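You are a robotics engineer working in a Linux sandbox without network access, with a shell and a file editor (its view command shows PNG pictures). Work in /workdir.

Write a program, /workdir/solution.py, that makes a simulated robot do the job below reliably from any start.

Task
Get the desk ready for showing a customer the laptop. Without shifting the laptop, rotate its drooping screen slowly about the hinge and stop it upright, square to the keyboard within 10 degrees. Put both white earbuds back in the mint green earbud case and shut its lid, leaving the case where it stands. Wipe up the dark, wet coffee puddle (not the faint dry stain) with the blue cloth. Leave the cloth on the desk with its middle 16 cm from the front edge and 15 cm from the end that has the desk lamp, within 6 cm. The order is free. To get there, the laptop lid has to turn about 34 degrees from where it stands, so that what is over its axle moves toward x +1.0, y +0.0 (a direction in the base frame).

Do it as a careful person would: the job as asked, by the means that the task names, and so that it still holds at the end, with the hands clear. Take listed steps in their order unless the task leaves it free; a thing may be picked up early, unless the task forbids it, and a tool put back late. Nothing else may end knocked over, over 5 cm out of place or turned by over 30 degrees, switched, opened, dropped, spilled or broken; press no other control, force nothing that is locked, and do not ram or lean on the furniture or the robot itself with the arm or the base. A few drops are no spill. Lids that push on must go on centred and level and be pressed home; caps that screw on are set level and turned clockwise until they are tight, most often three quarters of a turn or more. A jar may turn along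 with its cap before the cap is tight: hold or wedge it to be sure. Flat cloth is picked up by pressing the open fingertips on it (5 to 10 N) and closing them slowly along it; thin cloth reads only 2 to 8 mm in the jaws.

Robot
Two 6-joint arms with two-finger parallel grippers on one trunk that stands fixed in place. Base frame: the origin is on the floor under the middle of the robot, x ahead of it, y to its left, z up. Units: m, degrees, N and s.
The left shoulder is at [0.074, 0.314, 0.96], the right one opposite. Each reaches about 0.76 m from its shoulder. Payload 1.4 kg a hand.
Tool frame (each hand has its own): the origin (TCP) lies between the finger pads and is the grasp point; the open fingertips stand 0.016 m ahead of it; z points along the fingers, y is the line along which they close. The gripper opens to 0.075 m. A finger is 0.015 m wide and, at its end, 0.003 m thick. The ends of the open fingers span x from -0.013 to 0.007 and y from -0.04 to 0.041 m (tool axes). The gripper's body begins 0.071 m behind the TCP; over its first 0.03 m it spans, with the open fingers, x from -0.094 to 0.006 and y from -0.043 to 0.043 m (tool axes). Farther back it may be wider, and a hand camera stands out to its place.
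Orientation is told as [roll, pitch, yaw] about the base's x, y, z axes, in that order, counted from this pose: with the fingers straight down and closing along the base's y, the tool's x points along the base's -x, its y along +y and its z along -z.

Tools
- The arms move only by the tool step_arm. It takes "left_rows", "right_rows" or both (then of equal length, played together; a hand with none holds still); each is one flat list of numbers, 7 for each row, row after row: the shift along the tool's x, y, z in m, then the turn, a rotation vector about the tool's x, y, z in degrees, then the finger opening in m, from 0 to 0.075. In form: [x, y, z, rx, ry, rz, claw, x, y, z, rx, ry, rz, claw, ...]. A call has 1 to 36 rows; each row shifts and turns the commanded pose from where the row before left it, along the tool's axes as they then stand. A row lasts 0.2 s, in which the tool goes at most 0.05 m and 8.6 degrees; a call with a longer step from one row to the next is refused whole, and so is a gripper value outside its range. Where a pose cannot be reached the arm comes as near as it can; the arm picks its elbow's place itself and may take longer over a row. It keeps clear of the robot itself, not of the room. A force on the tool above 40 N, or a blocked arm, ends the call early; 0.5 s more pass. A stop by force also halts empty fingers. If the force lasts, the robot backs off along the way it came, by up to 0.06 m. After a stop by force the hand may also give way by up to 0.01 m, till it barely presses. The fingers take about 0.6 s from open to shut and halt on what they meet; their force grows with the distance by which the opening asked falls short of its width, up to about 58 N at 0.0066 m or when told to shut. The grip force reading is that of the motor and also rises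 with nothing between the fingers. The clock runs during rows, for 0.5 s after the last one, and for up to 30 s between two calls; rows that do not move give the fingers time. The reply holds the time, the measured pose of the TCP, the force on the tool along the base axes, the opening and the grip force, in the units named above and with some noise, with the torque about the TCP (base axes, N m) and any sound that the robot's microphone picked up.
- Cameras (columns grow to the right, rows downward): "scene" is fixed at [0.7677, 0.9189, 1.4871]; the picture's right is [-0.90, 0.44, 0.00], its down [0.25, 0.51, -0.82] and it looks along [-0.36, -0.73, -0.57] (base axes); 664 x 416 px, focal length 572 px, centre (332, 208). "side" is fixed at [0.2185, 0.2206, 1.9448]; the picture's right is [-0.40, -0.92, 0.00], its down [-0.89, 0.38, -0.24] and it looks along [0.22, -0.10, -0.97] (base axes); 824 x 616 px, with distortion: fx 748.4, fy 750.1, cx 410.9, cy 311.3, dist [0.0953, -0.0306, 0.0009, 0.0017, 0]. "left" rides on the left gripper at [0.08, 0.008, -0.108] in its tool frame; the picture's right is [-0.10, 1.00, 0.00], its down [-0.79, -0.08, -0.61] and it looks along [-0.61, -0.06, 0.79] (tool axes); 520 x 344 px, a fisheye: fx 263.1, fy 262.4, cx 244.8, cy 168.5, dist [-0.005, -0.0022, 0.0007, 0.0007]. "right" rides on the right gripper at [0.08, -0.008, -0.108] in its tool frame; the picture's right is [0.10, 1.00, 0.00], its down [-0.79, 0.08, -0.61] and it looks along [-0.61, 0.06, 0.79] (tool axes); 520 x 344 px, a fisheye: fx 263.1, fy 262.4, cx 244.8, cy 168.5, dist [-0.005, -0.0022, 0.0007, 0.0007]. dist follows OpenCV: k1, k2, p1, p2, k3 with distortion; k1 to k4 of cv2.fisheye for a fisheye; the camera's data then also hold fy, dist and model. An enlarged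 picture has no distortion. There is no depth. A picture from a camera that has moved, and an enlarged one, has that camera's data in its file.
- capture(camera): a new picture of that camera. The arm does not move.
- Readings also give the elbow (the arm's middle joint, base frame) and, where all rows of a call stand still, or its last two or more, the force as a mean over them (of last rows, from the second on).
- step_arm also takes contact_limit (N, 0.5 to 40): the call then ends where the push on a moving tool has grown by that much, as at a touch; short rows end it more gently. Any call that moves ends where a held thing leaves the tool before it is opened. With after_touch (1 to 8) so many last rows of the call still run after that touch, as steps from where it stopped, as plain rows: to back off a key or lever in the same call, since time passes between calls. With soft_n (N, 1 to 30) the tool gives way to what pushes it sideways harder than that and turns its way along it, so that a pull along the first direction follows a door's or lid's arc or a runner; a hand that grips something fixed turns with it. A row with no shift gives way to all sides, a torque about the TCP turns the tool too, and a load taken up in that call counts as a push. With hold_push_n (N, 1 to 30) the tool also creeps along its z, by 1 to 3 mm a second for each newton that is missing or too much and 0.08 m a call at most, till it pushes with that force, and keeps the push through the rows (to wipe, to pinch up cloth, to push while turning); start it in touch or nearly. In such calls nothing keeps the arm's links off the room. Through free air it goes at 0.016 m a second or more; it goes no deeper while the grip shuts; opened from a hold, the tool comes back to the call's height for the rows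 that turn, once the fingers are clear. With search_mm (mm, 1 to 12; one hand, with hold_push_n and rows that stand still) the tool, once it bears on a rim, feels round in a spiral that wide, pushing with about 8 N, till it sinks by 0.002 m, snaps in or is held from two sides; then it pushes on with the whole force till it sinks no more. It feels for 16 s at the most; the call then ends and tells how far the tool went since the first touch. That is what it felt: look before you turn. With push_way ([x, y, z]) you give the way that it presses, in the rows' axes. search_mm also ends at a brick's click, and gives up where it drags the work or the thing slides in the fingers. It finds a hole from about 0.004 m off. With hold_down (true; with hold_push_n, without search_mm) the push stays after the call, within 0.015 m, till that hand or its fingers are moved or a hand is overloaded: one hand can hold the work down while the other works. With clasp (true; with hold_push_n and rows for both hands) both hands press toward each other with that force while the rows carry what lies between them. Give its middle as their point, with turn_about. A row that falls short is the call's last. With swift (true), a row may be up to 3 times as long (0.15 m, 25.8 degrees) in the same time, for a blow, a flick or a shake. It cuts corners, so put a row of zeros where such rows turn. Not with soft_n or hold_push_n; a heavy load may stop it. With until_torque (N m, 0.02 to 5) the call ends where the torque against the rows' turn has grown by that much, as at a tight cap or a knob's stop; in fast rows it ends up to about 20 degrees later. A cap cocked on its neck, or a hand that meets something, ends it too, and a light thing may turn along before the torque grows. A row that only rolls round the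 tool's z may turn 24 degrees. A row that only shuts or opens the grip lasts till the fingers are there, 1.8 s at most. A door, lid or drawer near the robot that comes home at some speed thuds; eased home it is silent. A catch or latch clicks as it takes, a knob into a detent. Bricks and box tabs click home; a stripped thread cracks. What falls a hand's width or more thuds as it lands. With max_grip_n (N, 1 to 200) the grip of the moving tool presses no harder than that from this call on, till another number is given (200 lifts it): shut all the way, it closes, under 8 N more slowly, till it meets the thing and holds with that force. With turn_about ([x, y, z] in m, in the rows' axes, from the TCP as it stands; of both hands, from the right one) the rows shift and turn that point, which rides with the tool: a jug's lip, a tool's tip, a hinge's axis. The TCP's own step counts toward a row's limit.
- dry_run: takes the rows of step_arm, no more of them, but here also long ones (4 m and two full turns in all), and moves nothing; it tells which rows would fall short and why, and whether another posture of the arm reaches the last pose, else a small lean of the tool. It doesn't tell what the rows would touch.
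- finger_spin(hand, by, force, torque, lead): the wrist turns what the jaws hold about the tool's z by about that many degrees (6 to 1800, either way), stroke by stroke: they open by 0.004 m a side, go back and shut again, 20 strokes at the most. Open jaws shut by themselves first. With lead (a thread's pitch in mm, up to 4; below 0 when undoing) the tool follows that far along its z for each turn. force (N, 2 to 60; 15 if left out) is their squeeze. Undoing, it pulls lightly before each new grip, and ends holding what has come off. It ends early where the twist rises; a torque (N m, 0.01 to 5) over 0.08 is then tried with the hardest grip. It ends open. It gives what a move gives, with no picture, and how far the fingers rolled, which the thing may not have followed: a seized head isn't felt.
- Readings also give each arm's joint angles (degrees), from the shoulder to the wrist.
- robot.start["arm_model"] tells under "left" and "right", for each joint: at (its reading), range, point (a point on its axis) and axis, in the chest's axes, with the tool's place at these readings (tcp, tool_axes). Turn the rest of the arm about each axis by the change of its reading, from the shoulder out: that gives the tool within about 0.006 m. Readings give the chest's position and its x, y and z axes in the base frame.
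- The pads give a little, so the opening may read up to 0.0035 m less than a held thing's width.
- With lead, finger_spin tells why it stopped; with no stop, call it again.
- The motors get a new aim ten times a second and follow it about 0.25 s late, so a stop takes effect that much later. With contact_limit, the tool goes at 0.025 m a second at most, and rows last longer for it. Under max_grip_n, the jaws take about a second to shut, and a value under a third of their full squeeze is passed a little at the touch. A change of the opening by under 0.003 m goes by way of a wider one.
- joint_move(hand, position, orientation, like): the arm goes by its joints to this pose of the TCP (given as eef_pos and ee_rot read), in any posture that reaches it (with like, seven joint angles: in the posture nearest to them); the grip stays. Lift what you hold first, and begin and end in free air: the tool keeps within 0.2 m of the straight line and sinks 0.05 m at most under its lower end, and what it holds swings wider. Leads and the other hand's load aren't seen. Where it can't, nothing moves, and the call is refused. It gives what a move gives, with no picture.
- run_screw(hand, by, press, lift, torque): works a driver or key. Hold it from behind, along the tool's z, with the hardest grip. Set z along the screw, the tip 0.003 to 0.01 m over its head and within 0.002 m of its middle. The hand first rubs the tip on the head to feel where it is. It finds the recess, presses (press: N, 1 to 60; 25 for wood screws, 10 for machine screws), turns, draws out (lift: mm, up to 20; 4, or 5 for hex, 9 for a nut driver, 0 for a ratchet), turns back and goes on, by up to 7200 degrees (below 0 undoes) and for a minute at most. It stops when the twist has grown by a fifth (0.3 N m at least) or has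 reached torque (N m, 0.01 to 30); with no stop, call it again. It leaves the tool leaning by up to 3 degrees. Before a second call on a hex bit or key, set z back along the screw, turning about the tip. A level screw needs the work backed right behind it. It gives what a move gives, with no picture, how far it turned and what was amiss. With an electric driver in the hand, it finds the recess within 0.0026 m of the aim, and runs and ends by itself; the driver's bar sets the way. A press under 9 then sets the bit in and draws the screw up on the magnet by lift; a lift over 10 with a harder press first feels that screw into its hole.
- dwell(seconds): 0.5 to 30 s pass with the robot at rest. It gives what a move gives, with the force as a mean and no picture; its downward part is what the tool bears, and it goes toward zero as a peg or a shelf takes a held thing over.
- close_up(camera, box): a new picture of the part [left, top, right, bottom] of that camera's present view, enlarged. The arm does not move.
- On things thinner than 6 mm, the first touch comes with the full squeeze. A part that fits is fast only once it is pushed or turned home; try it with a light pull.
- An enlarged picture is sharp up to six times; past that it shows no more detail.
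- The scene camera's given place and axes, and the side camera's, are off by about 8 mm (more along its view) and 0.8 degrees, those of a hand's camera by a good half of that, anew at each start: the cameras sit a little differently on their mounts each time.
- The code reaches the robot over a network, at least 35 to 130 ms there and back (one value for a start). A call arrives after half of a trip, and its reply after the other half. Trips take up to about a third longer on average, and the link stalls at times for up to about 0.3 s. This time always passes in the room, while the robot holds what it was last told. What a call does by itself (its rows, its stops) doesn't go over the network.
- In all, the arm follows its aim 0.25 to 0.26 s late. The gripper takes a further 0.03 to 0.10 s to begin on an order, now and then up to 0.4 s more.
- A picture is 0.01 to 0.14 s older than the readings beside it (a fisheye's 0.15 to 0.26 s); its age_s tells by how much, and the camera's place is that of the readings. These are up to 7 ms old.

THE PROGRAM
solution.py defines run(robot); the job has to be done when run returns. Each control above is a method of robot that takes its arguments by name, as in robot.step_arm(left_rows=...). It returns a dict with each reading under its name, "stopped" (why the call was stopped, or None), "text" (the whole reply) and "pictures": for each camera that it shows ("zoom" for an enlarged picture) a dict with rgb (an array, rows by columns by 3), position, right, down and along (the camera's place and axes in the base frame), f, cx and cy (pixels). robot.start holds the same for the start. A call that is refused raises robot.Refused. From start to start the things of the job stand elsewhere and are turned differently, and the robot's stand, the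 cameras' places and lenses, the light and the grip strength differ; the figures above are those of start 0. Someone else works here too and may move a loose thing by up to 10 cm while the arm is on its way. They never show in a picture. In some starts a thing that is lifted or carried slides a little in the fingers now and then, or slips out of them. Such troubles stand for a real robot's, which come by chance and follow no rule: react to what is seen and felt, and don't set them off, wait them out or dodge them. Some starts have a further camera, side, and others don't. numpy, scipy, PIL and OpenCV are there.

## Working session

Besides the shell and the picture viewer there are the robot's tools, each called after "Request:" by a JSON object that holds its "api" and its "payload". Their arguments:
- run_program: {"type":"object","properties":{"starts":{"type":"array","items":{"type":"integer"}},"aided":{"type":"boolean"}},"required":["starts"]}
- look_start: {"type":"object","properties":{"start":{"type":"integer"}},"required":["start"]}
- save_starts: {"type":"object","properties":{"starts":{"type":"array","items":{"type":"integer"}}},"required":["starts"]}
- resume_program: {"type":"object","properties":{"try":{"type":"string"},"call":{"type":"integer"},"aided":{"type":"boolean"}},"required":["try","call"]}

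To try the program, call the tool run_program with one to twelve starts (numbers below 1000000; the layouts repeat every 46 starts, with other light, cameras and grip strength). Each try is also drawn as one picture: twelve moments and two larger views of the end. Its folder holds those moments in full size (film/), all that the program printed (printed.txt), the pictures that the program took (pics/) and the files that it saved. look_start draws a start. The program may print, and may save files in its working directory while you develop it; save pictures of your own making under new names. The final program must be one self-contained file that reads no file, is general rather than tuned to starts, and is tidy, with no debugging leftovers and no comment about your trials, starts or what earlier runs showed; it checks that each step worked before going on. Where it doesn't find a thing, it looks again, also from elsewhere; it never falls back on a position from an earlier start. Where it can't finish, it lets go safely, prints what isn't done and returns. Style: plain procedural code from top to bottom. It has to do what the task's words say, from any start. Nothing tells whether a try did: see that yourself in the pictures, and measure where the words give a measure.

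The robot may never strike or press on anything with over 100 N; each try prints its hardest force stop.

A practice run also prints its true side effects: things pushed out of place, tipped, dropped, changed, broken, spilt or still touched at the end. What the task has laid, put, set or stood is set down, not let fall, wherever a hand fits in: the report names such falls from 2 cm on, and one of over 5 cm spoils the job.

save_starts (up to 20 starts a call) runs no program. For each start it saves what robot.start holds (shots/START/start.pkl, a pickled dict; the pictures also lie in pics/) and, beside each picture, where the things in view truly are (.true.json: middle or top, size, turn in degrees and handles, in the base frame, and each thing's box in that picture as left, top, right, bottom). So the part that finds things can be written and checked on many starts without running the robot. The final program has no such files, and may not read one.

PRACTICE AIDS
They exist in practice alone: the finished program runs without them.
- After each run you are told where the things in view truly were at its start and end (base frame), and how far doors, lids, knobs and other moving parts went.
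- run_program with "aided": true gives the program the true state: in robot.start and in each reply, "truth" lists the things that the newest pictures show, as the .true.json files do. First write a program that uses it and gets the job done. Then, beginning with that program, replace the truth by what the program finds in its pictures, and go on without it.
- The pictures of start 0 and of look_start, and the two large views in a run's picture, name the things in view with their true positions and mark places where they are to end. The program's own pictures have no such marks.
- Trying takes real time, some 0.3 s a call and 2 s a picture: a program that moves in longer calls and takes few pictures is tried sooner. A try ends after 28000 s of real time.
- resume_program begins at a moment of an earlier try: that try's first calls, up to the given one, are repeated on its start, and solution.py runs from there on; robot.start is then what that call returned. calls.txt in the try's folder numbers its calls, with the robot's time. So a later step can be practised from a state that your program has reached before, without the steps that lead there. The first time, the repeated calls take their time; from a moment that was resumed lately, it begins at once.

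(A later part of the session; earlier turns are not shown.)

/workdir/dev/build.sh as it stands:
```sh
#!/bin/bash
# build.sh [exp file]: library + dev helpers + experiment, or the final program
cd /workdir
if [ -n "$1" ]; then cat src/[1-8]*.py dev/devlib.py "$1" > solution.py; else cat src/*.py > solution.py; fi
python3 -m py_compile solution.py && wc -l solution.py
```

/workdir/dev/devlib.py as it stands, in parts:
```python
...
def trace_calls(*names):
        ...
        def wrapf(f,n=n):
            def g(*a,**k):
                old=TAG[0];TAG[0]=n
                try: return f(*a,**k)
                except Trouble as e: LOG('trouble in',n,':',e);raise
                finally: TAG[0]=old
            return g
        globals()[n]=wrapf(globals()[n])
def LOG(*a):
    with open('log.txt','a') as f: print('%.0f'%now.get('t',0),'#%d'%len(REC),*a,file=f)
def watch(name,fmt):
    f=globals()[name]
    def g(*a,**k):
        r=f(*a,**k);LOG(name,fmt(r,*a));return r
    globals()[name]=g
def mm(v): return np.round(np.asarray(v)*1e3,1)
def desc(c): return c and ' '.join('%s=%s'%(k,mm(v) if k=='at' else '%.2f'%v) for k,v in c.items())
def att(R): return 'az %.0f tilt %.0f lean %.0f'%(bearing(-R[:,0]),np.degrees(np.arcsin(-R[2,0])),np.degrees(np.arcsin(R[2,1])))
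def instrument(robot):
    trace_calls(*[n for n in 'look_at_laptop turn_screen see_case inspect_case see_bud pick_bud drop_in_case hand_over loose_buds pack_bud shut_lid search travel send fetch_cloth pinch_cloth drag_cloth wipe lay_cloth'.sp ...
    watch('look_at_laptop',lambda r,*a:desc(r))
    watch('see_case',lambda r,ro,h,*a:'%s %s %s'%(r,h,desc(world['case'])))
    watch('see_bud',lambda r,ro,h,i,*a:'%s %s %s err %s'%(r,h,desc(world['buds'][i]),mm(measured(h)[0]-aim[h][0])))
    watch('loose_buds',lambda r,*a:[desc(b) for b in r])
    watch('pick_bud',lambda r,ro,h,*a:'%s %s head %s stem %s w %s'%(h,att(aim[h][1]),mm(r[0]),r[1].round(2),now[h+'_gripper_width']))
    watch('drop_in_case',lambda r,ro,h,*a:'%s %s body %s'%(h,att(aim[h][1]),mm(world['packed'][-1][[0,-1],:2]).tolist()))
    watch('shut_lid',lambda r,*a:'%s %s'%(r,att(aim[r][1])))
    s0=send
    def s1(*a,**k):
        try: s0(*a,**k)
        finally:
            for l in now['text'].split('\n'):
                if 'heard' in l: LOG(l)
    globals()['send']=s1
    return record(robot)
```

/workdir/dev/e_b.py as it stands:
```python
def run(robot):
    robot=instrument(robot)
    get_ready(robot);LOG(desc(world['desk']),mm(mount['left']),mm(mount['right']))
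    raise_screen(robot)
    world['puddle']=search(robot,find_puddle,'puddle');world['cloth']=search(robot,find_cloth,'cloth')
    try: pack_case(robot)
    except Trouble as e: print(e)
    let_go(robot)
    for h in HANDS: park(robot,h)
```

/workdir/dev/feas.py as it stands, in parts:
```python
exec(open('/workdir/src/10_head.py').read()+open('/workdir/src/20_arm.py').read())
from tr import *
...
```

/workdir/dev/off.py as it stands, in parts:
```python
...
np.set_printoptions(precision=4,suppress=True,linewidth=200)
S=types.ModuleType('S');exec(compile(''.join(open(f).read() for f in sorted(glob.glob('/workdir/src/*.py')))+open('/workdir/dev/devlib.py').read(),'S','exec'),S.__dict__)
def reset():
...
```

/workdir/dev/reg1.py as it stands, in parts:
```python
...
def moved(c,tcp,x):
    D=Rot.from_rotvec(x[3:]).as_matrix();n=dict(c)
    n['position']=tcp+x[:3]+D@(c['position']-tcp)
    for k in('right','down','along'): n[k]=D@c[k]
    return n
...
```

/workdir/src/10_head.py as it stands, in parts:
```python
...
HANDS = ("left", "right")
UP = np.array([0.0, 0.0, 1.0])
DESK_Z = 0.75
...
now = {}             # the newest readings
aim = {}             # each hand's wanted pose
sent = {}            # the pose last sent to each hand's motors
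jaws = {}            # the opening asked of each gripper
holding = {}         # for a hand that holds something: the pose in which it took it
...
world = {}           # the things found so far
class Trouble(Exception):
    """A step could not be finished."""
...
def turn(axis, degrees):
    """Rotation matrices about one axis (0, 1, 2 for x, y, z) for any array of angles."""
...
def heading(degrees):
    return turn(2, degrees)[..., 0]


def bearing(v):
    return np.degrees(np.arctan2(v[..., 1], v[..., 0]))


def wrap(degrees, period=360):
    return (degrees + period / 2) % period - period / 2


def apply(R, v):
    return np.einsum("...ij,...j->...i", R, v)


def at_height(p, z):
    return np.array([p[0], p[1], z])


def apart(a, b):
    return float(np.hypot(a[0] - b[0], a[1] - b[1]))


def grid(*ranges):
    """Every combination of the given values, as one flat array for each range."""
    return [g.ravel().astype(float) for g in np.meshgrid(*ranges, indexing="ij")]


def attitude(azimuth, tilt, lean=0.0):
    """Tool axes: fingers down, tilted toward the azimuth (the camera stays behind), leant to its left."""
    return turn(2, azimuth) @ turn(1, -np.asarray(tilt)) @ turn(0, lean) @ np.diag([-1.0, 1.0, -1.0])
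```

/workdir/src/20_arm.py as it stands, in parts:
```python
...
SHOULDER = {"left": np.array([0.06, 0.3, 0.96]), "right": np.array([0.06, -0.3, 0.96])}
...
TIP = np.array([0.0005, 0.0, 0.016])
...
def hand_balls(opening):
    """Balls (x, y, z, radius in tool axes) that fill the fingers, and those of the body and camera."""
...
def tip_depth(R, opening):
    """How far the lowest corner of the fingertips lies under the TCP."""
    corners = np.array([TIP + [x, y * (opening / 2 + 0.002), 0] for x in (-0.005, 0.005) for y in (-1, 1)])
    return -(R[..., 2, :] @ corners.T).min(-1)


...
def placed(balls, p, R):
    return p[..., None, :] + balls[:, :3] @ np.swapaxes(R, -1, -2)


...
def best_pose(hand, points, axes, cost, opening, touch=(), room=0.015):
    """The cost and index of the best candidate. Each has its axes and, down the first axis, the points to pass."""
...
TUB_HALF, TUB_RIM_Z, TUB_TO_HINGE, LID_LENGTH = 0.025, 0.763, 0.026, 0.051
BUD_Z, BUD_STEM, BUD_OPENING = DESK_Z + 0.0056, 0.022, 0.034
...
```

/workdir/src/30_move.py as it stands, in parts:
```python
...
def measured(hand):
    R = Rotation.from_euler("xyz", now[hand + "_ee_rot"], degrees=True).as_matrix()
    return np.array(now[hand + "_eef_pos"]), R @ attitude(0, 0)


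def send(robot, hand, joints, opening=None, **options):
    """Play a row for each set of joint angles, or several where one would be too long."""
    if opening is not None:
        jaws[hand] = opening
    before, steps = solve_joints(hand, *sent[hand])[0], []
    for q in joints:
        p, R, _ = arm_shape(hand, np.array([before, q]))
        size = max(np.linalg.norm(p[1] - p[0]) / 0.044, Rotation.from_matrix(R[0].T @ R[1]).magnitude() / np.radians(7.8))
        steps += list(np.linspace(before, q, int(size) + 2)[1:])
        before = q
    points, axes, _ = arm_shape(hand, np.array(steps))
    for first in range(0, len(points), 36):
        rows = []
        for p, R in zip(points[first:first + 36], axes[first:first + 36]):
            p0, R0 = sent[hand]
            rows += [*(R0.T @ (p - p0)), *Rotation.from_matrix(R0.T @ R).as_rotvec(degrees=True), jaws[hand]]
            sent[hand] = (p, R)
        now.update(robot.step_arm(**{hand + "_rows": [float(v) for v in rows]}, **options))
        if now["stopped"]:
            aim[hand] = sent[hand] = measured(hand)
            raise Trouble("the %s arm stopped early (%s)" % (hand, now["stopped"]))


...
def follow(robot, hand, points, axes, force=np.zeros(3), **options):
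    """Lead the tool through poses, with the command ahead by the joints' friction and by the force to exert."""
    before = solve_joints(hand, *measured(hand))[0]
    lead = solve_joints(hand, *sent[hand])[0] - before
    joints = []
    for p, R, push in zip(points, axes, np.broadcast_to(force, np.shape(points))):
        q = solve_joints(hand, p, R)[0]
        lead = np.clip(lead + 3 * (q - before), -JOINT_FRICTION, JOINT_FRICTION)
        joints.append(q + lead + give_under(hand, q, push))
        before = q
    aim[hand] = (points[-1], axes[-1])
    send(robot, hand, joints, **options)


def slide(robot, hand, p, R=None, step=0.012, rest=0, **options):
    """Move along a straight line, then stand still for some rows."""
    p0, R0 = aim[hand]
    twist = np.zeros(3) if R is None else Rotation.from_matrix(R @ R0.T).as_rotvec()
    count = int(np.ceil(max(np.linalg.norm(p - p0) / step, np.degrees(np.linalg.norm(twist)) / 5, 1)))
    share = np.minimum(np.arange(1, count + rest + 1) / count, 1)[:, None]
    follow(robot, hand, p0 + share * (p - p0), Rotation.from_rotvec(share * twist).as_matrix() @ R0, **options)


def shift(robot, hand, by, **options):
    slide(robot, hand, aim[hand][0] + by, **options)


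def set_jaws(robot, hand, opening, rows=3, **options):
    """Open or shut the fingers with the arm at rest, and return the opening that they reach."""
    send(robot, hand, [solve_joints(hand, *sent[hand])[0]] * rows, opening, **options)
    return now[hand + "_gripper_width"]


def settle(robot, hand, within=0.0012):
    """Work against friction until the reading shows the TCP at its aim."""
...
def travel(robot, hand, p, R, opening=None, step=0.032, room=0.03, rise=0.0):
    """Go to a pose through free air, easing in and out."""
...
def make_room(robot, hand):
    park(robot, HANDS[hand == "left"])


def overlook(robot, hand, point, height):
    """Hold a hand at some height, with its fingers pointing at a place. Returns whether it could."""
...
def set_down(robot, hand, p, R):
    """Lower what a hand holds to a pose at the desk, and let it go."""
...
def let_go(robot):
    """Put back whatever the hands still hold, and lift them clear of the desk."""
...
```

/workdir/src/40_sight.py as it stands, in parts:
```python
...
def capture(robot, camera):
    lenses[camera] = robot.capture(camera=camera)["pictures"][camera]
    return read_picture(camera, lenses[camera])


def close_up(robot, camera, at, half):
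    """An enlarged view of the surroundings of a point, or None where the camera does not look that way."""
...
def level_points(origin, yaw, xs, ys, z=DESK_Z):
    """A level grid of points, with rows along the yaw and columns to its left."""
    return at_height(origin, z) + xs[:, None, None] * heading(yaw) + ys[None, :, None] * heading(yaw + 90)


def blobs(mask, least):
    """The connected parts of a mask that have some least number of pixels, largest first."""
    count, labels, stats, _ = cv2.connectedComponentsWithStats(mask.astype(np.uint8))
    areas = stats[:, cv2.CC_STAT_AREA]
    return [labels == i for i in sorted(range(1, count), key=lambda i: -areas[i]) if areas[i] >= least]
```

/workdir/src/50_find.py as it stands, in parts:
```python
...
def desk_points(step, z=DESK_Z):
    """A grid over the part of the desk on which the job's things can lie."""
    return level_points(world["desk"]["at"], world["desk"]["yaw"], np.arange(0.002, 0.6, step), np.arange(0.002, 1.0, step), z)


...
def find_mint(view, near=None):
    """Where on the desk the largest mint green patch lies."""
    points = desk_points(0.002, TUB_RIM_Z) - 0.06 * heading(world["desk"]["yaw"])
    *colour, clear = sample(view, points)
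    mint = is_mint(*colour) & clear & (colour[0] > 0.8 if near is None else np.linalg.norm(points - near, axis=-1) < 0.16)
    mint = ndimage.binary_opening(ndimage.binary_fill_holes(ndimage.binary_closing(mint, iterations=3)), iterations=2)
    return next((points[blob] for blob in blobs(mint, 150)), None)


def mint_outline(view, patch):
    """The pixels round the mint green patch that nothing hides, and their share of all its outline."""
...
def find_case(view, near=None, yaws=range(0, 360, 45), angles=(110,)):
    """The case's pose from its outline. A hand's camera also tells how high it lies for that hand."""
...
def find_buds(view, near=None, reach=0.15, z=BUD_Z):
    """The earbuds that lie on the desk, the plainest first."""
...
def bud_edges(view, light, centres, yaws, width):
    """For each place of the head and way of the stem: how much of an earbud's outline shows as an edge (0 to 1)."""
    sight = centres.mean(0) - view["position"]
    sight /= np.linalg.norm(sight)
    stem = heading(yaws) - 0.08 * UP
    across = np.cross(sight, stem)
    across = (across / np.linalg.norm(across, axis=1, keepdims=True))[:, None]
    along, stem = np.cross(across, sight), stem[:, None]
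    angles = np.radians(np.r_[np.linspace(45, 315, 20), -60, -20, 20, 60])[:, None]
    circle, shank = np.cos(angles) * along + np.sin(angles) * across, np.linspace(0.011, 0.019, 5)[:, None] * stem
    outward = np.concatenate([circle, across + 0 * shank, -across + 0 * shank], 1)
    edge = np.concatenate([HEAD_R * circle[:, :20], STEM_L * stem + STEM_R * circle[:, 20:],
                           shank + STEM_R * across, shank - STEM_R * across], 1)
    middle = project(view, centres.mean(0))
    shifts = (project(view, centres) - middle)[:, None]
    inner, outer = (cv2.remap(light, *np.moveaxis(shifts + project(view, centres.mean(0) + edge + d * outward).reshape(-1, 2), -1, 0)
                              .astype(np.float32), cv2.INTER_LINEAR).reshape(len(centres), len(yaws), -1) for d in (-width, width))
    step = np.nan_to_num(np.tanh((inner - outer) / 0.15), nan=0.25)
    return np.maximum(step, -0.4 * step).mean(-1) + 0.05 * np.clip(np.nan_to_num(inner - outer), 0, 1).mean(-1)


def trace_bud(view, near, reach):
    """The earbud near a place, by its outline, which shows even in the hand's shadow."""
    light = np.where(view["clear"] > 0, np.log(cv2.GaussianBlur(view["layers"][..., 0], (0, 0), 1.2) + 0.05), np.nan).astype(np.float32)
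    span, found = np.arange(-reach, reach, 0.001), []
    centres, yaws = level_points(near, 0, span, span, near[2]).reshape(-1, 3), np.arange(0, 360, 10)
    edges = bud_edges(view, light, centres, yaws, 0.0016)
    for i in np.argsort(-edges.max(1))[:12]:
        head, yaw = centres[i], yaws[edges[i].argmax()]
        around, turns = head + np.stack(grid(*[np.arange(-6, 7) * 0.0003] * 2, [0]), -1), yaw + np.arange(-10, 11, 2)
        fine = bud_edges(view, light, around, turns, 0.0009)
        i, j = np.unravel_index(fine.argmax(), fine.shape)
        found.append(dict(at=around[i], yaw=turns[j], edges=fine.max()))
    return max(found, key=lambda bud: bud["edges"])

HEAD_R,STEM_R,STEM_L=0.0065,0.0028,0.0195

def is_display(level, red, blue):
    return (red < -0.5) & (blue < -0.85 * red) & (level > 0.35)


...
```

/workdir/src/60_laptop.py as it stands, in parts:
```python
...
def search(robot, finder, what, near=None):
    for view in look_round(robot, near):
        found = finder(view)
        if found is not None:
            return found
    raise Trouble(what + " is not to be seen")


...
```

View /workdir/view/a.png

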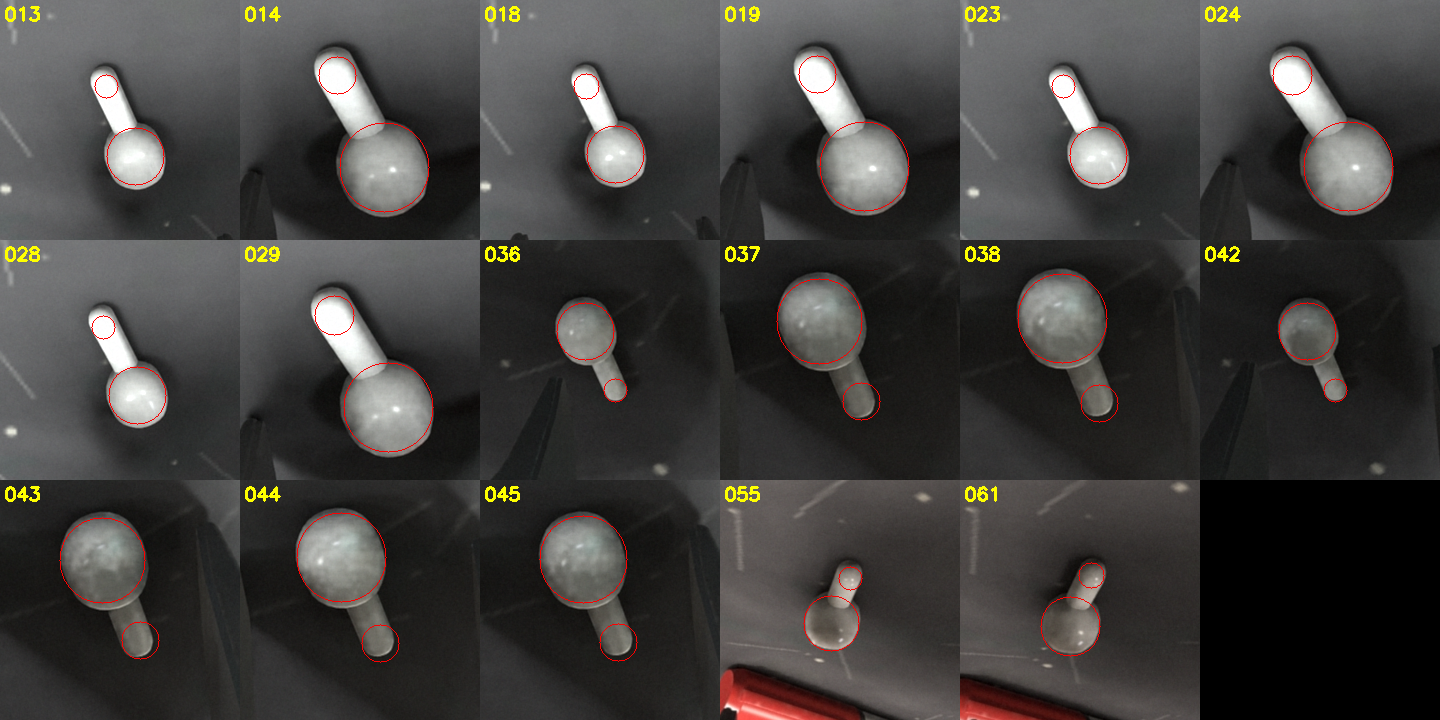

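```bash
cd /workdir; python3 - <<'E'
s=open('src/50_find.py').read()
s=s.replace("\nHEAD_R,STEM_R,STEM_L=0.0065,0.0028,0.0195\n","\n")
s=s.replace("HEAD_R * circle[:, :20], STEM_L * stem + STEM_R * circle[:, 20:],","0.0066 * circle[:, :20], 0.02 * stem + 0.0028 * circle[:, 20:],")
s=s.replace("shank + STEM_R * across, shank - STEM_R * across]","shank + 0.0028 * across, shank - 0.0028 * across]")
a=s.index("def trace_bud(");b=s.index("def is_display(")
s=s[:a]+'''def trace_buds(view, near, reach):
    """The earbuds near a place, the plainest first, by their outline, which shows even in the hand's shadow."""
    light = np.log(cv2.GaussianBlur(view["rgb"][..., 0].astype(np.float32), (0, 0), 1.2) + 6)
    light[view["clear"] == 0] = np.nan
    span, found = np.arange(-reach, reach, 0.001), []
    centres, yaws = level_points(near, 0, span, span, near[2]), np.arange(0, 360, 10)
    edges = bud_edges(view, light, centres.reshape(-1, 3), yaws, 0.0016).reshape(len(span), len(span), -1)
    peaks = np.argwhere(edges == ndimage.maximum_filter(edges, 3))
    for i, j, k in peaks[np.argsort(-edges[tuple(peaks.T)])[:25]]:
        around = centres[i, j] + np.stack(grid(np.arange(-6, 7) * 0.0003, np.arange(-6, 7) * 0.0003, [0]), -1)
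        turns = yaws[k] + np.arange(-12, 13, 2)
        fine = bud_edges(view, light, around, turns, 0.0009)
        i, j = np.unravel_index(fine.argmax(), fine.shape)
        found.append(dict(at=around[i], yaw=turns[j], edges=fine.max()))
    found.sort(key=lambda bud: -bud["edges"])
    return [bud for i, bud in enumerate(found) if all(apart(bud["at"], other["at"]) > 0.008 for other in found[:i])]


'''+s[b:]
s=s.replace('''    mint = ndimage.binary_opening(ndimage.binary_fill_holes(ndimage.binary_closing(mint, iterations=3)), iterations=2)
    return next((points[blob] for blob in blobs(mint, 150)), None)''','''    mint = ndimage.binary_opening(ndimage.binary_fill_holes(ndimage.binary_closing(mint, iterations=3)), iterations=2)
    for blob in blobs(ndimage.binary_dilation(mint, iterations=12, mask=mint | ~clear), 150):
        if (blob & mint).sum() > 150:
            return points[blob & mint]
    return None''')
open('src/50_find.py','w').write(s)

s=open('src/10_head.py').read()
s=s.replace("jaws = {} ","pressing = {}        # the force that each hand was last told to exert\njaws = {} ")
open('src/10_head.py','w').write(s)

s=open('src/30_move.py').read()
s=s.replace('''    aim[hand] = (points[-1], axes[-1])
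''','''    aim[hand], pressing[hand] = (points[-1], axes[-1]), push
''')
s=s.replace('''            aim[hand] = sent[hand] = measured(hand)
''','''            aim[hand] = sent[hand] = measured(hand)
            pressing[hand] = np.zeros(3)
''')
a=s.index("def slide(");b=s.index("def shift(")
s=s[:a]+'''def slide(robot, hand, p, R=None, step=0.012, rest=0, force=np.zeros(3), **options):
    """Move along a straight line while the force changes gradually, then stand still for some rows."""
    (p0, R0), force0 = aim[hand], pressing.get(hand, np.zeros(3))
    twist = np.zeros(3) if R is None else Rotation.from_matrix(R @ R0.T).as_rotvec()
    way = np.linalg.norm(p - p0) + 0.002 * np.linalg.norm(force - force0)
    count = int(np.ceil(max(way / step, np.degrees(np.linalg.norm(twist)) / 5, 1)))
    share = np.minimum(np.arange(1, count + rest + 1) / count, 1)[:, None]
    follow(robot, hand, p0 + share * (p - p0), Rotation.from_rotvec(share * twist).as_matrix() @ R0,
           force0 + share * (force - force0), **options)


'''+s[b:]
s=s.replace('''def set_jaws(''','''def touch_down(robot, hand, p, R, newtons):
    """Land gently, going deeper till something bears the push. Returns p at the height of that touch."""
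    for _ in range(4):
        slide(robot, hand, p, R, step=0.003, rest=1, force=-newtons * UP)
        sunk, p = p[2] - measured(hand)[0][2], at_height(p, measured(hand)[0][2])
        if sunk < 0.0005 * newtons:
            break
    return p


def set_jaws(''')
open('src/30_move.py','w').write(s)
E
cat > src/70_buds.py <<'E'


# ---------------------------------------------------------------- the earbuds and their case

def realign(known, seen):
    """Take over a closer look at a thing. Unless it has been moved, its neighbours were off by as much."""
    offset = (seen["at"] - known["at"]) * [1, 1, 0]
    stayed = np.linalg.norm(offset) < 0.04 and abs(wrap(seen["yaw"] - known["yaw"])) < 20
    for thing in [world["case"]] + world["buds"]:
        thing["at"] = thing["at"] + stayed * offset
    known.update(seen)
    return stayed


def rough_case(view):
    """The case as well as a view tells it: its pose, or else only its place."""
    case, patch = find_case(view, angles=(110, 0)), find_mint(view)
    if case is None and patch is not None:
        return dict(at=patch.mean(0), yaw=0.0, angle=110.0)
    return case


def see_case(robot, hand, angles=None):
    """Measure the case through a hand's camera. Returns the view if the case is still about where it was."""
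    known = world["case"]
    view = close_up(robot, hand, known["at"] + 0.012 * UP, 0.07)
    case = view and find_case(view, known["at"], known["yaw"] + np.array([-10, 10]), angles or (known["angle"],))
    if not case:
        view = capture(robot, hand)
        case = find_case(view, known["at"], angles=angles or (known["angle"],))
    if not case:
        raise Trouble("the case is no longer where it was")
    return view if realign(known, case) else None


def inspect_case(robot, hand, angles=None):
    """A view of the case from close above; it is looked for anew if it has been moved."""
    for _ in range(4):
        place = world["case"]["at"]
        try:
            if overlook(robot, hand, place, 0.08) or overlook(robot, hand, place, 0.14):
                view = see_case(robot, hand, angles)
                if view:
                    return view
        except Trouble:
            world["case"] = search(robot, rough_case, "the case", place)
    raise Trouble("the case cannot be made out")


def bud_axis(head, yaw):
    """Points along an earbud from its head to the end of its stem."""
    return head[..., None, :] + np.linspace(0, 0.019, 5)[:, None] * heading(yaw)[..., None, :]


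def look_into_case(robot, hand):
    """Note where the earbuds that were put into the case have come to lie."""
    view, case = inspect_case(robot, hand), world["case"]
    seen = trace_buds(view, case["at"] - 0.0055 * UP, 0.017)[:len(world["packed"])]
    if min(bud["edges"] for bud in seen) > 0.75 and len(seen) == len(world["packed"]):
        world["packed"] = [(bud_axis(bud["at"], bud["yaw"]) - case["at"]) * [1, 1, 0] @ turn(2, case["yaw"]) for bud in seen]
    return seen


def grip_point(R):
    """Where, in tool axes, the head of an earbud lies between the pads when the fingertips rest on the desk."""
    z = (BUD_Z - DESK_Z - tip_depth(R, 0.011) - 0.001 * R[..., 2, 0]) / R[..., 2, 2]
    return np.stack(np.broadcast_arrays(0.001, 0.0, z), -1)


def plan_grasp(hand, index):
    """The cost and tool axes of the best way to set the fingers astride an earbud's head, along its stem."""
    bud = world["buds"][index]
    flip, askew, tilt, lean = grid([0, 180], np.arange(-45, 46, 15), np.arange(-30, 43, 6), np.arange(-24, 25, 6))
    R = attitude(bud["yaw"] + flip + askew, tilt, lean)
    p = at_height(bud["at"], BUD_Z) - apply(R, grip_point(R))
    cost = (askew / 20) ** 2 + ((tilt - 10) / 20) ** 2 + (lean / 9) ** 2
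    cost, k = best_pose(hand, np.array([p + 0.03 * UP, p]), R, cost, BUD_OPENING, ("desk", index))
    return cost, R[k]


def plan_drop(hand, head, stem):
    """The best way to bring a held earbud (head and stem in tool axes) into the case, clear of any other in it:
    its cost, the tool's axes, and the earbud's axis as seen from the case."""
    case = world["case"]
    sides = np.linspace(-0.009, 0.009, 7) if world["packed"] else [-0.007, 0.007]
    swing, tilt, lean, aside = grid(np.arange(-180, 180, 15), np.arange(-24, 43, 6), np.arange(-18, 19, 6), sides)
    R = attitude(case["yaw"] + swing, tilt, lean)
    way = apply(R, stem)
    yaw = bearing(way) - case["yaw"]
    axis = bud_axis(aside[:, None] * heading(yaw + 90) - 0.008 * heading(yaw), yaw)
    cost = (way[:, 2] / 0.3) ** 2 + ((tilt - 10) / 25) ** 2 + (lean / 12) ** 2 + (swing / 130) ** 4 + (aside / 0.007) ** 2
    for other in world["packed"]:
        radii = np.array([0.006, 0.004, 0.003, 0.003, 0.003])
        gap = (np.linalg.norm(axis[:, :, None] - other, axis=-1) - radii - radii[:, None]).min((1, 2))
        cost += (np.maximum(0.005 - gap, 0) / 0.002) ** 2
    p = case["at"] + axis[:, 0] @ turn(2, case["yaw"]).T + 0.003 * UP - apply(R, head)
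    cost, k = best_pose(hand, np.array([p + 0.025 * UP, p]), R, cost, 0.02, ("tub",))
    return cost, R[k], axis[k]


def see_bud(robot, hand, reach, z=BUD_Z):
    """Measure the first earbud through a hand's camera. Returns whether it still lies about as it did."""
    known = world["buds"][0]
    view = close_up(robot, hand, at_height(known["at"], z), reach + 0.02)
    found = [bud for bud in trace_buds(view, at_height(known["at"], z), reach) if bud["edges"] > 0.85] if view else []
    if not found:
        world["doubtful"].append(known["at"])
        raise Trouble("no earbud lies where one was seen")
    return realign(known, min(found, key=lambda bud: apart(bud["at"], known["at"])))


def pick_bud(robot, hand):
    """Home in on the first earbud, feel the desk beside it, and take it by its head.
    Returns its head and the way of its stem in tool axes."""
    bud = world["buds"][0]
    make_room(robot, hand)
    for _ in range(3):
        cost, R = plan_grasp(hand, 0)
        if not np.isfinite(cost):
            raise Trouble("the %s hand cannot get at an earbud" % hand)
        travel(robot, hand, at_height(bud["at"], BUD_Z + 0.08) - R @ grip_point(R), R, BUD_OPENING, room=0.04)
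        if see_bud(robot, hand, 0.045):
            break
    R = plan_grasp(hand, 0)[1]
    travel(robot, hand, at_height(bud["at"], BUD_Z + 0.028) - R @ grip_point(R), R, step=0.02, room=0.015)
    see_bud(robot, hand, 0.025)
    p = at_height(bud["at"], BUD_Z) - R @ grip_point(R)
    slide(robot, hand, p + 0.016 * UP, R, step=0.006)
    for attempt in range(4):
        p = touch_down(robot, hand, p, R, 4)
        at, axes = measured(hand)
        see_bud(robot, hand, 0.015, at[2] - tip_depth(axes, now[hand + "_gripper_width"]) + BUD_Z - DESK_Z)
        miss = (bud["at"] - at - axes @ grip_point(axes)) * [1, 1, 0]
        across = miss @ axes[:, 1]
        if attempt == 3 or (abs(across) < 0.005 and np.linalg.norm(miss - across * axes[:, 1]) < 0.0018):
            break
        slide(robot, hand, p + 0.008 * UP, R, step=0.006)
        p = p + miss
        slide(robot, hand, p + 0.008 * UP, R, step=0.004)
    width = set_jaws(robot, hand, 0.0, rows=6, max_grip_n=14)
    del world["buds"][0]
    holding[hand] = (p, R)
    slide(robot, hand, p + 0.026 * UP, R, step=0.006)
    if not 0.007 < min(width, now[hand + "_gripper_width"]) < 0.0145:
        raise Trouble("an earbud was not caught by its head")
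    stem = axes.T @ heading(bud["yaw"]) * [1, 0.3, 1]
    return axes.T @ (bud["at"] - at) * [1, 0, 1], stem / np.linalg.norm(stem)


def drop_in_case(robot, hand, head, stem):
    """Carry the held earbud low over the desk, come at the case from its open side, and let go inside its rim."""
    case = world["case"]
    for _ in range(3):
        cost, R, axis = plan_drop(hand, head, stem)
        if not np.isfinite(cost):
            break
        target = lambda: case["at"] + turn(2, case["yaw"]) @ axis[0] + 0.003 * UP - R @ head
        travel(robot, hand, target() + 0.028 * UP - 0.025 * heading(case["yaw"]), R, step=0.02, room=0.022)
        if not see_case(robot, hand):
            continue
        slide(robot, hand, target() + 0.024 * UP, R, step=0.006)
        if not see_case(robot, hand):
            continue
        slide(robot, hand, target() + 0.008 * UP, R, step=0.004)
        settle(robot, hand)
        slide(robot, hand, target(), R, step=0.003)
        settle(robot, hand)
        if now[hand + "_gripper_width"] < 0.003:
            raise Trouble("an earbud slipped out of the fingers")
        set_jaws(robot, hand, 0.018)
        del holding[hand]
        world["packed"].append(axis)
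        shift(robot, hand, 0.03 * UP, step=0.006)
        return
    raise Trouble("the earbud cannot be brought into the case")


def hand_over(robot, hand, head):
    """Lay the held earbud on a free spot of the desk that both arms reach."""
    spots = desk_points(0.02).reshape(-1, 3)
    taken = np.vstack([world["puddle"][::20], world["cloth"][::20]] + [bud["at"] for bud in world["buds"]])
    room = np.linalg.norm((spots[:, None] - taken)[..., :2], axis=-1).min(1)
    inside = (spots - world["desk"]["at"]) @ heading(world["desk"]["yaw"])
    cost = np.max([np.linalg.norm((spots - SHOULDER[h])[:, :2], axis=1) for h in HANDS], 0)
    cost[(room < 0.06) | (inside < 0.05) | (np.linalg.norm(spots - world["case"]["at"], axis=1) < 0.1)] = np.inf
    spot = spots[cost.argmin()]
    azimuth, tilt = grid(bearing(spot - SHOULDER[hand]) + np.arange(-90, 91, 10), np.arange(-10, 41, 5))
    R = attitude(azimuth, tilt)
    p = at_height(spot, BUD_Z + 0.002) - apply(R, head)
    other_way = bearing(spot - SHOULDER[HANDS[hand == "left"]])
    cost, k = best_pose(hand, p[None], R, (wrap(azimuth - other_way, 180) / 40) ** 2 + ((tilt - 15) / 20) ** 2, 0.032, ("desk",))
    if not np.isfinite(cost):
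        raise Trouble("the earbud cannot be passed to the other hand")
    set_down(robot, hand, p[k], R[k])


def loose_buds(view):
    """The earbuds that a view plainly shows on the desk, or None. The case is noted from the same view."""
    world["case"] = find_case(view) or world["case"]
    buds = [bud for bud in find_buds(view) if bud["likeness"] > 0.82 and bud["contrast"] > 0.45
            and apart(bud["at"], world["case"]["at"]) > 0.03
            and sum(apart(bud["at"], place) < 0.03 for place in world["doubtful"]) < (2 if bud["likeness"] > 0.9 else 1)]
    return buds[:2 - len(world["packed"])] or None


def pack_bud(robot):
    """Take the plainest earbud from the desk into the case, or to where the other hand can do that."""
    world["buds"] = search(robot, loose_buds, "a further earbud")
    level = attitude(0, 10)
    grasp = {hand: plan_grasp(hand, 0)[0] for hand in HANDS}
    drop = {hand: plan_drop(hand, grip_point(level), level[0])[0] for hand in HANDS}
    hand = min(HANDS, key=lambda hand: grasp[hand] + min(drop[hand], 30))
    head, stem = pick_bud(robot, hand)
    if np.isfinite(plan_drop(hand, head, stem)[0]):
        drop_in_case(robot, hand, head, stem)
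        look_into_case(robot, hand)
    else:
        hand_over(robot, hand, head)


def shut_lid(robot):
    """Sweep the closed fingertips up the back of the lid, over it and down, till it clicks home."""
    case = world["case"]
    path = np.array([(-0.015, 0.075), (-0.045, 0.064), (-0.045, 0.028), (-0.025, 0.032), (-0.012, 0.038), (0.0, 0.041),
                     (0.012, 0.04), (0.024, 0.034), (0.031, 0.022), (0.034, 0.01)])
    tips = lambda: case["at"] + (TUB_TO_HINGE - path[:, :1]) * heading(case["yaw"]) + path[:, 1:] * UP
    R = attitude(*grid(case["yaw"] + np.arange(0, 360, 15), np.arange(-25, 43, 5), np.arange(-25, 26, 5)))
    fingers = hand_balls(0)[0]
    from_tip = placed(fingers, -apply(R, TIP), R)
    overhang = ((fingers[:, 3] - from_tip @ heading(case["yaw"])) * (np.abs(from_tip[..., 2] - 0.0165) < 0.0085)).max(-1)
    points = tips()[[2, 1, 0, 6, 9], None] - apply(R, TIP)
    cost = 400 * overhang + 4 * (1 + R[:, 2, 2])
    cost, k, hand = min((*best_pose(hand, points, R, cost, 0.0, ("lid", "tub"), 0.012), hand) for hand in HANDS)
    if not np.isfinite(cost):
        raise Trouble("neither hand can get at the lid of the case")
    R = R[k]
    make_room(robot, hand)
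    travel(robot, hand, tips()[0] - R @ TIP, R, 0.0, room=0.03)
    if not see_case(robot, hand):
        return hand
    points = tips() - R @ TIP
    for p in points[1:3]:
        slide(robot, hand, p, R, step=0.008)
    settle(robot, hand)
    for p in points[3:]:
        slide(robot, hand, p, R, step=0.004)
    slide(robot, hand, points[-1], R, step=0.003, rest=1, force=-3 * UP)
    slide(robot, hand, points[-1] + 0.06 * UP, R, step=0.008)
    return hand


def pack_case(robot):
    world.update(packed=[], doubtful=[], buds=[])
    world["case"], reason = search(robot, rough_case, "the case"), None
    for _ in range(8):
        if len(world["packed"]) < 2:
            try:
                pack_bud(robot)
            except Trouble as trouble:
                reason = trouble
                let_go(robot)
    if len(world["packed"]) < 2:
        raise Trouble("%d of 2 earbuds are in the case: %s" % (len(world["packed"]), reason))
    world["buds"] = []
    for _ in range(4):
        inspect_case(robot, shut_lid(robot), (0, 40, 110))
        if world["case"]["angle"] < 4:
            return
    raise Trouble("the lid of the case stands open by %.0f degrees" % world["case"]["angle"])
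E
python3 - <<'E'
s=open('/workdir/dev/devlib.py').read()
s=s.replace("lambda r,ro,h,*a:'%s %s %s'%(r,h,desc(world['case']))","lambda r,ro,h,*a:'%s %s %s'%(bool(r),h,desc(world['case']))")
s=s.replace("lambda r,ro,h,i,*a:'%s %s %s err %s'%(r,h,desc(world['buds'][i])","lambda r,ro,h,*a:'%s %s %s err %s'%(r,h,desc(world['buds'][0])")
s=s.replace("lambda r,*a:[desc(b) for b in r])","lambda r,*a:r and [desc(b) for b in r])\n    watch('look_into_case',lambda r,*a:[(mm((b['at']-world['case']['at'])@turn(2,world['case']['yaw']))[:2].tolist(),round(float(wrap(b['yaw']-world['case']['yaw']))),round(float(b['edges']),2)) for b in r])")
s=s.replace("except Trouble as e: LOG('trouble in',n,':',e);raise","""except Trouble as e:
                    if not hasattr(e,'told'): LOG('TROUBLE in',old,n,':',e);e.told=1
                    raise""")
s=s.replace("else '%.2f'%v)","else '%.3g'%v)")
open('/workdir/dev/devlib.py','w').write(s)
E
dev/build.sh dev/e_b.py
```

```text
1418 solution.py
```

Request:
{"api": "run_program", "payload": {"starts": [8], "aided": true}}

```text
start 8: the program ran to its end; ended at 544 s after 248 calls; force stops 0; side effects: earbud case was pushed out of place; cloth was laid on the spill, not wiped over it; picture: runs/018_start8/film.png
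truly, at the start (base frame, m): laptop lid middle [0.505, 0.4, 0.844], turned to 55.9 degrees (shut 0.0, open 115.0); white earbud middle [0.404, -0.077, 0.755], turned -17.0 degrees; mint earbud case top [0.503, -0.025, 0.752], turned 105.0 degrees; white earbud middle [0.556, 0.109, 0.755], turned -62.0 degrees; mint earbud case lid middle [0.46, -0.037, 0.785], turned to 110.5 degrees (shut 0.0, open 125.0); folded blue wiping cloth middle [0.69, -0.035, 0.753], its own corners [[0.603, 0.029, 0.751], [0.603, 0.022, 0.753], [0.607, 0.024, 0.754], [0.611, 0.027, 0.756]], 27% lying open; desk front corner top [0.45, -0.1, 0.75], turned -90.0 degrees; laptop control key middle [0.452, 0.512, 0.765], slid to -0.0 (shut 0.0, open 0.001); laptop fn key middle [0.452, 0.495, 0.765], slid to -0.0 (shut 0.0, open 0.001); laptop sys key middle [0.452, 0.478, 0.765], slid to -0.0 (shut 0.0, open 0.001); laptop shift key middle [0.469, 0.504, 0.765], slid to -0.0 (shut 0.0, open 0.001); laptop alt key middle [0.452, 0.462, 0.765], slid to -0.0 (shut 0.0, open 0.001); laptop z key middle [0.469, 0.478, 0.765], slid to -0.0 (shut 0.0, open 0.001); laptop caps key middle [0.487, 0.508, 0.765], slid to -0.0 (shut 0.0, open 0.001); laptop x key middle [0.469, 0.462, 0.765], slid to -0.0 (shut 0.0, open 0.001); laptop a key middle [0.487, 0.486, 0.765], slid to -0.0 (shut 0.0, open 0.001)
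truly, at the end (base frame, m): laptop lid middle [0.558, 0.4, 0.859], turned to 90.8 degrees (shut 0.0, open 115.0); white earbud middle [0.411, -0.074, 0.755], turned -19.0 degrees; mint earbud case top [0.588, -0.007, 0.753], turned 89.0 degrees; white earbud middle [0.587, -0.002, 0.758], turned -73.0 degrees; mint earbud case lid middle [0.545, -0.007, 0.787], turned to 104.2 degrees (shut 0.0, open 125.0); folded blue wiping cloth middle [0.69, -0.035, 0.753], its own corners [[0.604, 0.028, 0.751], [0.609, 0.022, 0.767], [0.61, 0.024, 0.768], [0.613, 0.027, 0.768]], 26% lying open; desk front corner top [0.45, -0.1, 0.75], turned -90.0 degrees; laptop control key middle [0.452, 0.512, 0.765], slid to -0.0 (shut 0.0, open 0.001); laptop fn key middle [0.452, 0.495, 0.765], slid to -0.0 (shut 0.0, open 0.001); laptop sys key middle [0.452, 0.478, 0.765], slid to -0.0 (shut 0.0, open 0.001); laptop alt key middle [0.452, 0.462, 0.765], slid to -0.0 (shut 0.0, open 0.001); laptop shift key middle [0.469, 0.504, 0.765], slid to -0.0 (shut 0.0, open 0.001); laptop z key middle [0.469, 0.478, 0.765], slid to -0.0 (shut 0.0, open 0.001); laptop x key middle [0.47, 0.462, 0.765], slid to -0.0 (shut 0.0, open 0.001); laptop space key middle [0.452, 0.412, 0.765], slid to -0.0 (shut 0.0, open 0.001); laptop c key middle [0.47, 0.446, 0.765], slid to -0.0 (shut 0.0, open 0.001)
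truly, parts that move: laptop lid turns from 0 (shut) to 115 (open) degrees: 55.9 at the start, 55.9 to 90.8 on the way, 90.8 at the end; mint earbud case lid turns from 0 (shut) to 125 (open) degrees: 110.5 at the start, 102 to 110.5 on the way, 104.2 at the end; laptop control key slides from 0 (shut) to 1 (open) mm: -0 at the start, -0 to -0 on the way, -0 at the end; laptop fn key slides from 0 (shut) to 1 (open) mm: -0 at the start, -0 to -0 on the way, -0 at the end; laptop sys key slides from 0 (shut) to 1 (open) mm: -0 at the start, -0 to -0 on the way, -0 at the end; laptop shift key slides from 0 (shut) to 1 (open) mm: -0 at the start, -0 to -0 on the way, -0 at the end; laptop alt key slides from 0 (shut) to 1 (open) mm: -0 at the start, -0 to -0 on the way, -0 at the end; laptop z key slides from 0 (shut) to 1 (open) mm: -0 at the start, -0 to -0 on the way, -0 at the end
1 of 2 earbuds are in the case: the earbud cannot be brought into the case
```

```bash
cd /workdir; cut -c1-200 runs/018_start8/log.txt | head -60
```

```text
5 #4 at=[ 314.2 -371.4  750. ] yaw=0.301 [ 2.3  1.7 -4.4] [1.6 5.4 3.2]
15 #5 look_at_laptop at=[554.1 405.3 767. ] yaw=1.5 angle=56
44 #6 look_at_laptop at=[554.6 404.2 767. ] yaw=1.47 angle=90.5
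49 #10 loose_buds ['at=[570.1 108.6 755.6] yaw=207 contrast=0.739 likeness=0.929', 'at=[413.6 -71.5 755.6] yaw=255 contrast=0.631 likeness=0.894']
64 #11 see_bud True left at=[568.6 106.3 755.6] yaw=210 contrast=0.739 likeness=0.929 edges=1.05 err [-1.5  3.1 -2.4]
67 #12 see_bud True left at=[568.8 107.4 755.6] yaw=212 contrast=0.739 likeness=0.929 edges=1.05 err [-2.   1.4 -3.9]
72 #13 see_bud True left at=[563.6 106.3 758.4] yaw=210 contrast=0.739 likeness=0.929 edges=1.05 err [-3.6  1.   3. ]
76 #14 see_bud True left at=[563.1 105.8 758.9] yaw=210 contrast=0.739 likeness=0.929 edges=1.05 err [-2.5  1.3  0.4]
82 #14 pick_bud left az 30 tilt 24 lean 0 head [ 2.6  0.  11.3] stem [ 0.92 -0.   -0.4 ] w 0.0112
92 #16 TROUBLE in drop_in_case see_case : the case is no longer where it was
114 #17 loose_buds ['at=[570.1 109.7 755.6] yaw=210 contrast=0.739 likeness=0.932', 'at=[413.6 -71.5 755.6] yaw=255 contrast=0.632 likeness=0.893']
128 #18 see_bud True left at=[567.5 106.  755.6] yaw=214 contrast=0.739 likeness=0.932 edges=1.05 err [-1.9  1.  -4.8]
131 #19 see_bud True left at=[568.  108.  755.6] yaw=214 contrast=0.739 likeness=0.932 edges=1.05 err [-1.3  3.1 -3.9]
135 #20 see_bud True left at=[563.  106.6 758.4] yaw=214 contrast=0.739 likeness=0.932 edges=1.05 err [-1.4  0.8  2.9]
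140 #21 see_bud True left at=[563.9 106.8 758.1] yaw=212 contrast=0.739 likeness=0.932 edges=1.04 err [-4.   1.3 -0.2]
144 #22 see_bud True left at=[562.7 106.9 758.6] yaw=214 contrast=0.739 likeness=0.932 edges=1.04 err [-2.4  0.   0.3]
150 #22 pick_bud left az 34 tilt 24 lean 0 head [ 2.4  0.  11.3] stem [ 0.92 -0.   -0.4 ] w 0.0114
160 #24 TROUBLE in drop_in_case see_case : the case is no longer where it was
182 #25 loose_buds ['at=[413.6 -72.3 755.6] yaw=252 contrast=0.63 likeness=0.93', 'at=[568.7 105.6 755.6] yaw=213 contrast=0.735 likeness=0.919']
191 #26 see_bud True right at=[399.3 -73.2 755.6] yaw=252 contrast=0.63 likeness=0.93 edges=1.05 err [-0.5  1.7 -4. ]
194 #27 see_bud True right at=[400.7 -75.5 755.6] yaw=252 contrast=0.63 likeness=0.93 edges=1.04 err [-2.3 -2.1 -3.4]
198 #28 see_bud True right at=[402.4 -75.3 753.3] yaw=250 contrast=0.63 likeness=0.93 edges=1 err [-7.1 -5.3 -1.4]
203 #29 see_bud True right at=[403.1 -73.2 753.3] yaw=250 contrast=0.63 likeness=0.93 edges=0.968 err [-4.7 -3.4  0.1]
209 #29 pick_bud right az 72 tilt 24 lean -5 head [ 1.8  0.  13.1] stem [ 0.92 -0.   -0.39] w 0.011
214 #31 see_case True right at=[532.3 -12.4 759.2] yaw=193 angle=106 misfit=1.05 share=0.867
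219 #32 see_case False right at=[576.5  22.2 777.4] yaw=178 angle=104 misfit=0.968 share=0.679
232 #34 TROUBLE in drop_in_case see_case : the case is no longer where it was
248 #35 loose_buds ['at=[418.9 -71.8 755.6] yaw=246 contrast=0.634 likeness=0.934', 'at=[568.7 105.6 755.6] yaw=213 contrast=0.738 likeness=0.918']
257 #36 see_bud True right at=[406.6 -71.2 755.6] yaw=246 contrast=0.634 likeness=0.934 edges=1.04 err [-0.   0.4 -2.3]
261 #37 see_bud True right at=[408.6 -72.4 755.6] yaw=246 contrast=0.634 likeness=0.934 edges=1.05 err [-0.2 -1.3 -1. ]
266 #38 see_bud True right at=[409.9 -73.4 754.7] yaw=246 contrast=0.634 likeness=0.934 edges=1.04 err [-6.2 -3.2 -0.7]
270 #39 see_bud True right at=[410.2 -73.4 755. ] yaw=246 contrast=0.634 likeness=0.934 edges=1.05 err [-1.2 -3.   0.2]
275 #40 see_bud True right at=[409.8 -73.7 755.1] yaw=246 contrast=0.634 likeness=0.934 edges=1.05 err [-1.  -1.6  0. ]
279 #41 see_bud True right at=[409.7 -73.  754.8] yaw=246 contrast=0.634 likeness=0.934 edges=1.05 err [-3.6 -0.8 -0.2]
285 #41 pick_bud right az 66 tilt 12 lean -0 head [ 0.1 -0.  11.5] stem [ 0.98  0.   -0.2 ] w 0.011
290 #43 TROUBLE in drop_in_case see_case : the case is no longer where it was
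306 #44 loose_buds ['at=[417.8 -71.  755.6] yaw=249 contrast=0.626 likeness=0.926', 'at=[568.7 105.6 755.6] yaw=213 contrast=0.738 likeness=0.918']
315 #45 see_bud True right at=[404.7 -71.3 755.6] yaw=248 contrast=0.626 likeness=0.926 edges=1.04 err [ 1.5  3.8 -2.3]
318 #46 see_bud True right at=[406.4 -72.2 755.6] yaw=248 contrast=0.626 likeness=0.926 edges=1.05 err [ 0.5  0.6 -3.1]
323 #47 see_bud True right at=[408.1 -73.6 754.8] yaw=248 contrast=0.626 likeness=0.926 edges=1.04 err [-4.6 -3.4 -0.5]
327 #48 see_bud True right at=[408.1 -73.2 755. ] yaw=248 contrast=0.626 likeness=0.926 edges=1.05 err [-3.9 -2.6  0.1]
333 #48 pick_bud right az 68 tilt 12 lean 0 head [ 1.7  0.  11.3] stem [ 0.98  0.   -0.2 ] w 0.0112
338 #50 TROUBLE in drop_in_case see_case : the case is no longer where it was
354 #51 loose_buds ['at=[419.9 -69.9 755.6] yaw=243 contrast=0.638 likeness=0.935', 'at=[568.7 105.6 755.6] yaw=213 contrast=0.739 likeness=0.919']
363 #52 see_bud True right at=[407.9 -69.3 755.6] yaw=246 contrast=0.638 likeness=0.935 edges=1.04 err [ 3.4  0.3 -1.5]
366 #53 see_bud True right at=[408.9 -69.9 755.6] yaw=246 contrast=0.638 likeness=0.935 edges=1.05 err [-0.9 -0.  -1.7]
370 #54 see_bud True right at=[409.5 -70.2 754.7] yaw=246 contrast=0.638 likeness=0.935 edges=1.05 err [-5.8 -1.7 -0.7]
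374 #55 see_bud True right at=[409.8 -70.1 755. ] yaw=246 contrast=0.638 likeness=0.935 edges=1.05 err [-2.3 -0.1  0.2]
379 #56 see_bud True right at=[409.8 -70.  754.8] yaw=246 contrast=0.638 likeness=0.935 edges=1.05 err [-1.9 -0.6 -0.2]
384 #56 pick_bud right az 66 tilt 12 lean 0 head [ 0.6  0.  11.4] stem [ 0.98  0.   -0.2 ] w 0.011
390 #58 TROUBLE in drop_in_case see_case : the case is no longer where it was
406 #59 loose_buds ['at=[569.1 106.  755.6] yaw=213 contrast=0.738 likeness=0.936', 'at=[420.7 -69.2 755.6] yaw=246 contrast=0.637 likeness=0.916']
419 #60 see_bud True left at=[570.8 103.  755.6] yaw=212 contrast=0.738 likeness=0.936 edges=1.04 err [-2.1  1.7 -6.2]
422 #61 see_bud True left at=[567.6 103.3 755.6] yaw=212 contrast=0.738 likeness=0.936 edges=1.05 err [-1.6  0.7 -2.5]
427 #62 see_bud True left at=[565.3 104.6 756.8] yaw=214 contrast=0.738 likeness=0.936 edges=1.05 err [-5.3  2.6  2. ]
431 #63 see_bud True left at=[565.8 104.3 757. ] yaw=212 contrast=0.738 likeness=0.936 edges=1.05 err [-2.5  0.9  0.5]
437 #63 pick_bud left az 32 tilt 18 lean -6 head [ 2.6  0.  12.7] stem [ 0.95 -0.01 -0.3 ] w 0.011
439 #64 see_case True left at=[584.6  14.  766. ] yaw=170 angle=115 misfit=1.35 share=0.907
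445 #65 see_case False left at=[646.3 -39.6 788.8] yaw=178 angle=142 misfit=1.74 share=0.902
445 #65 TROUBLE in pack_bud drop_in_case : the earbud cannot be brought into the case
```

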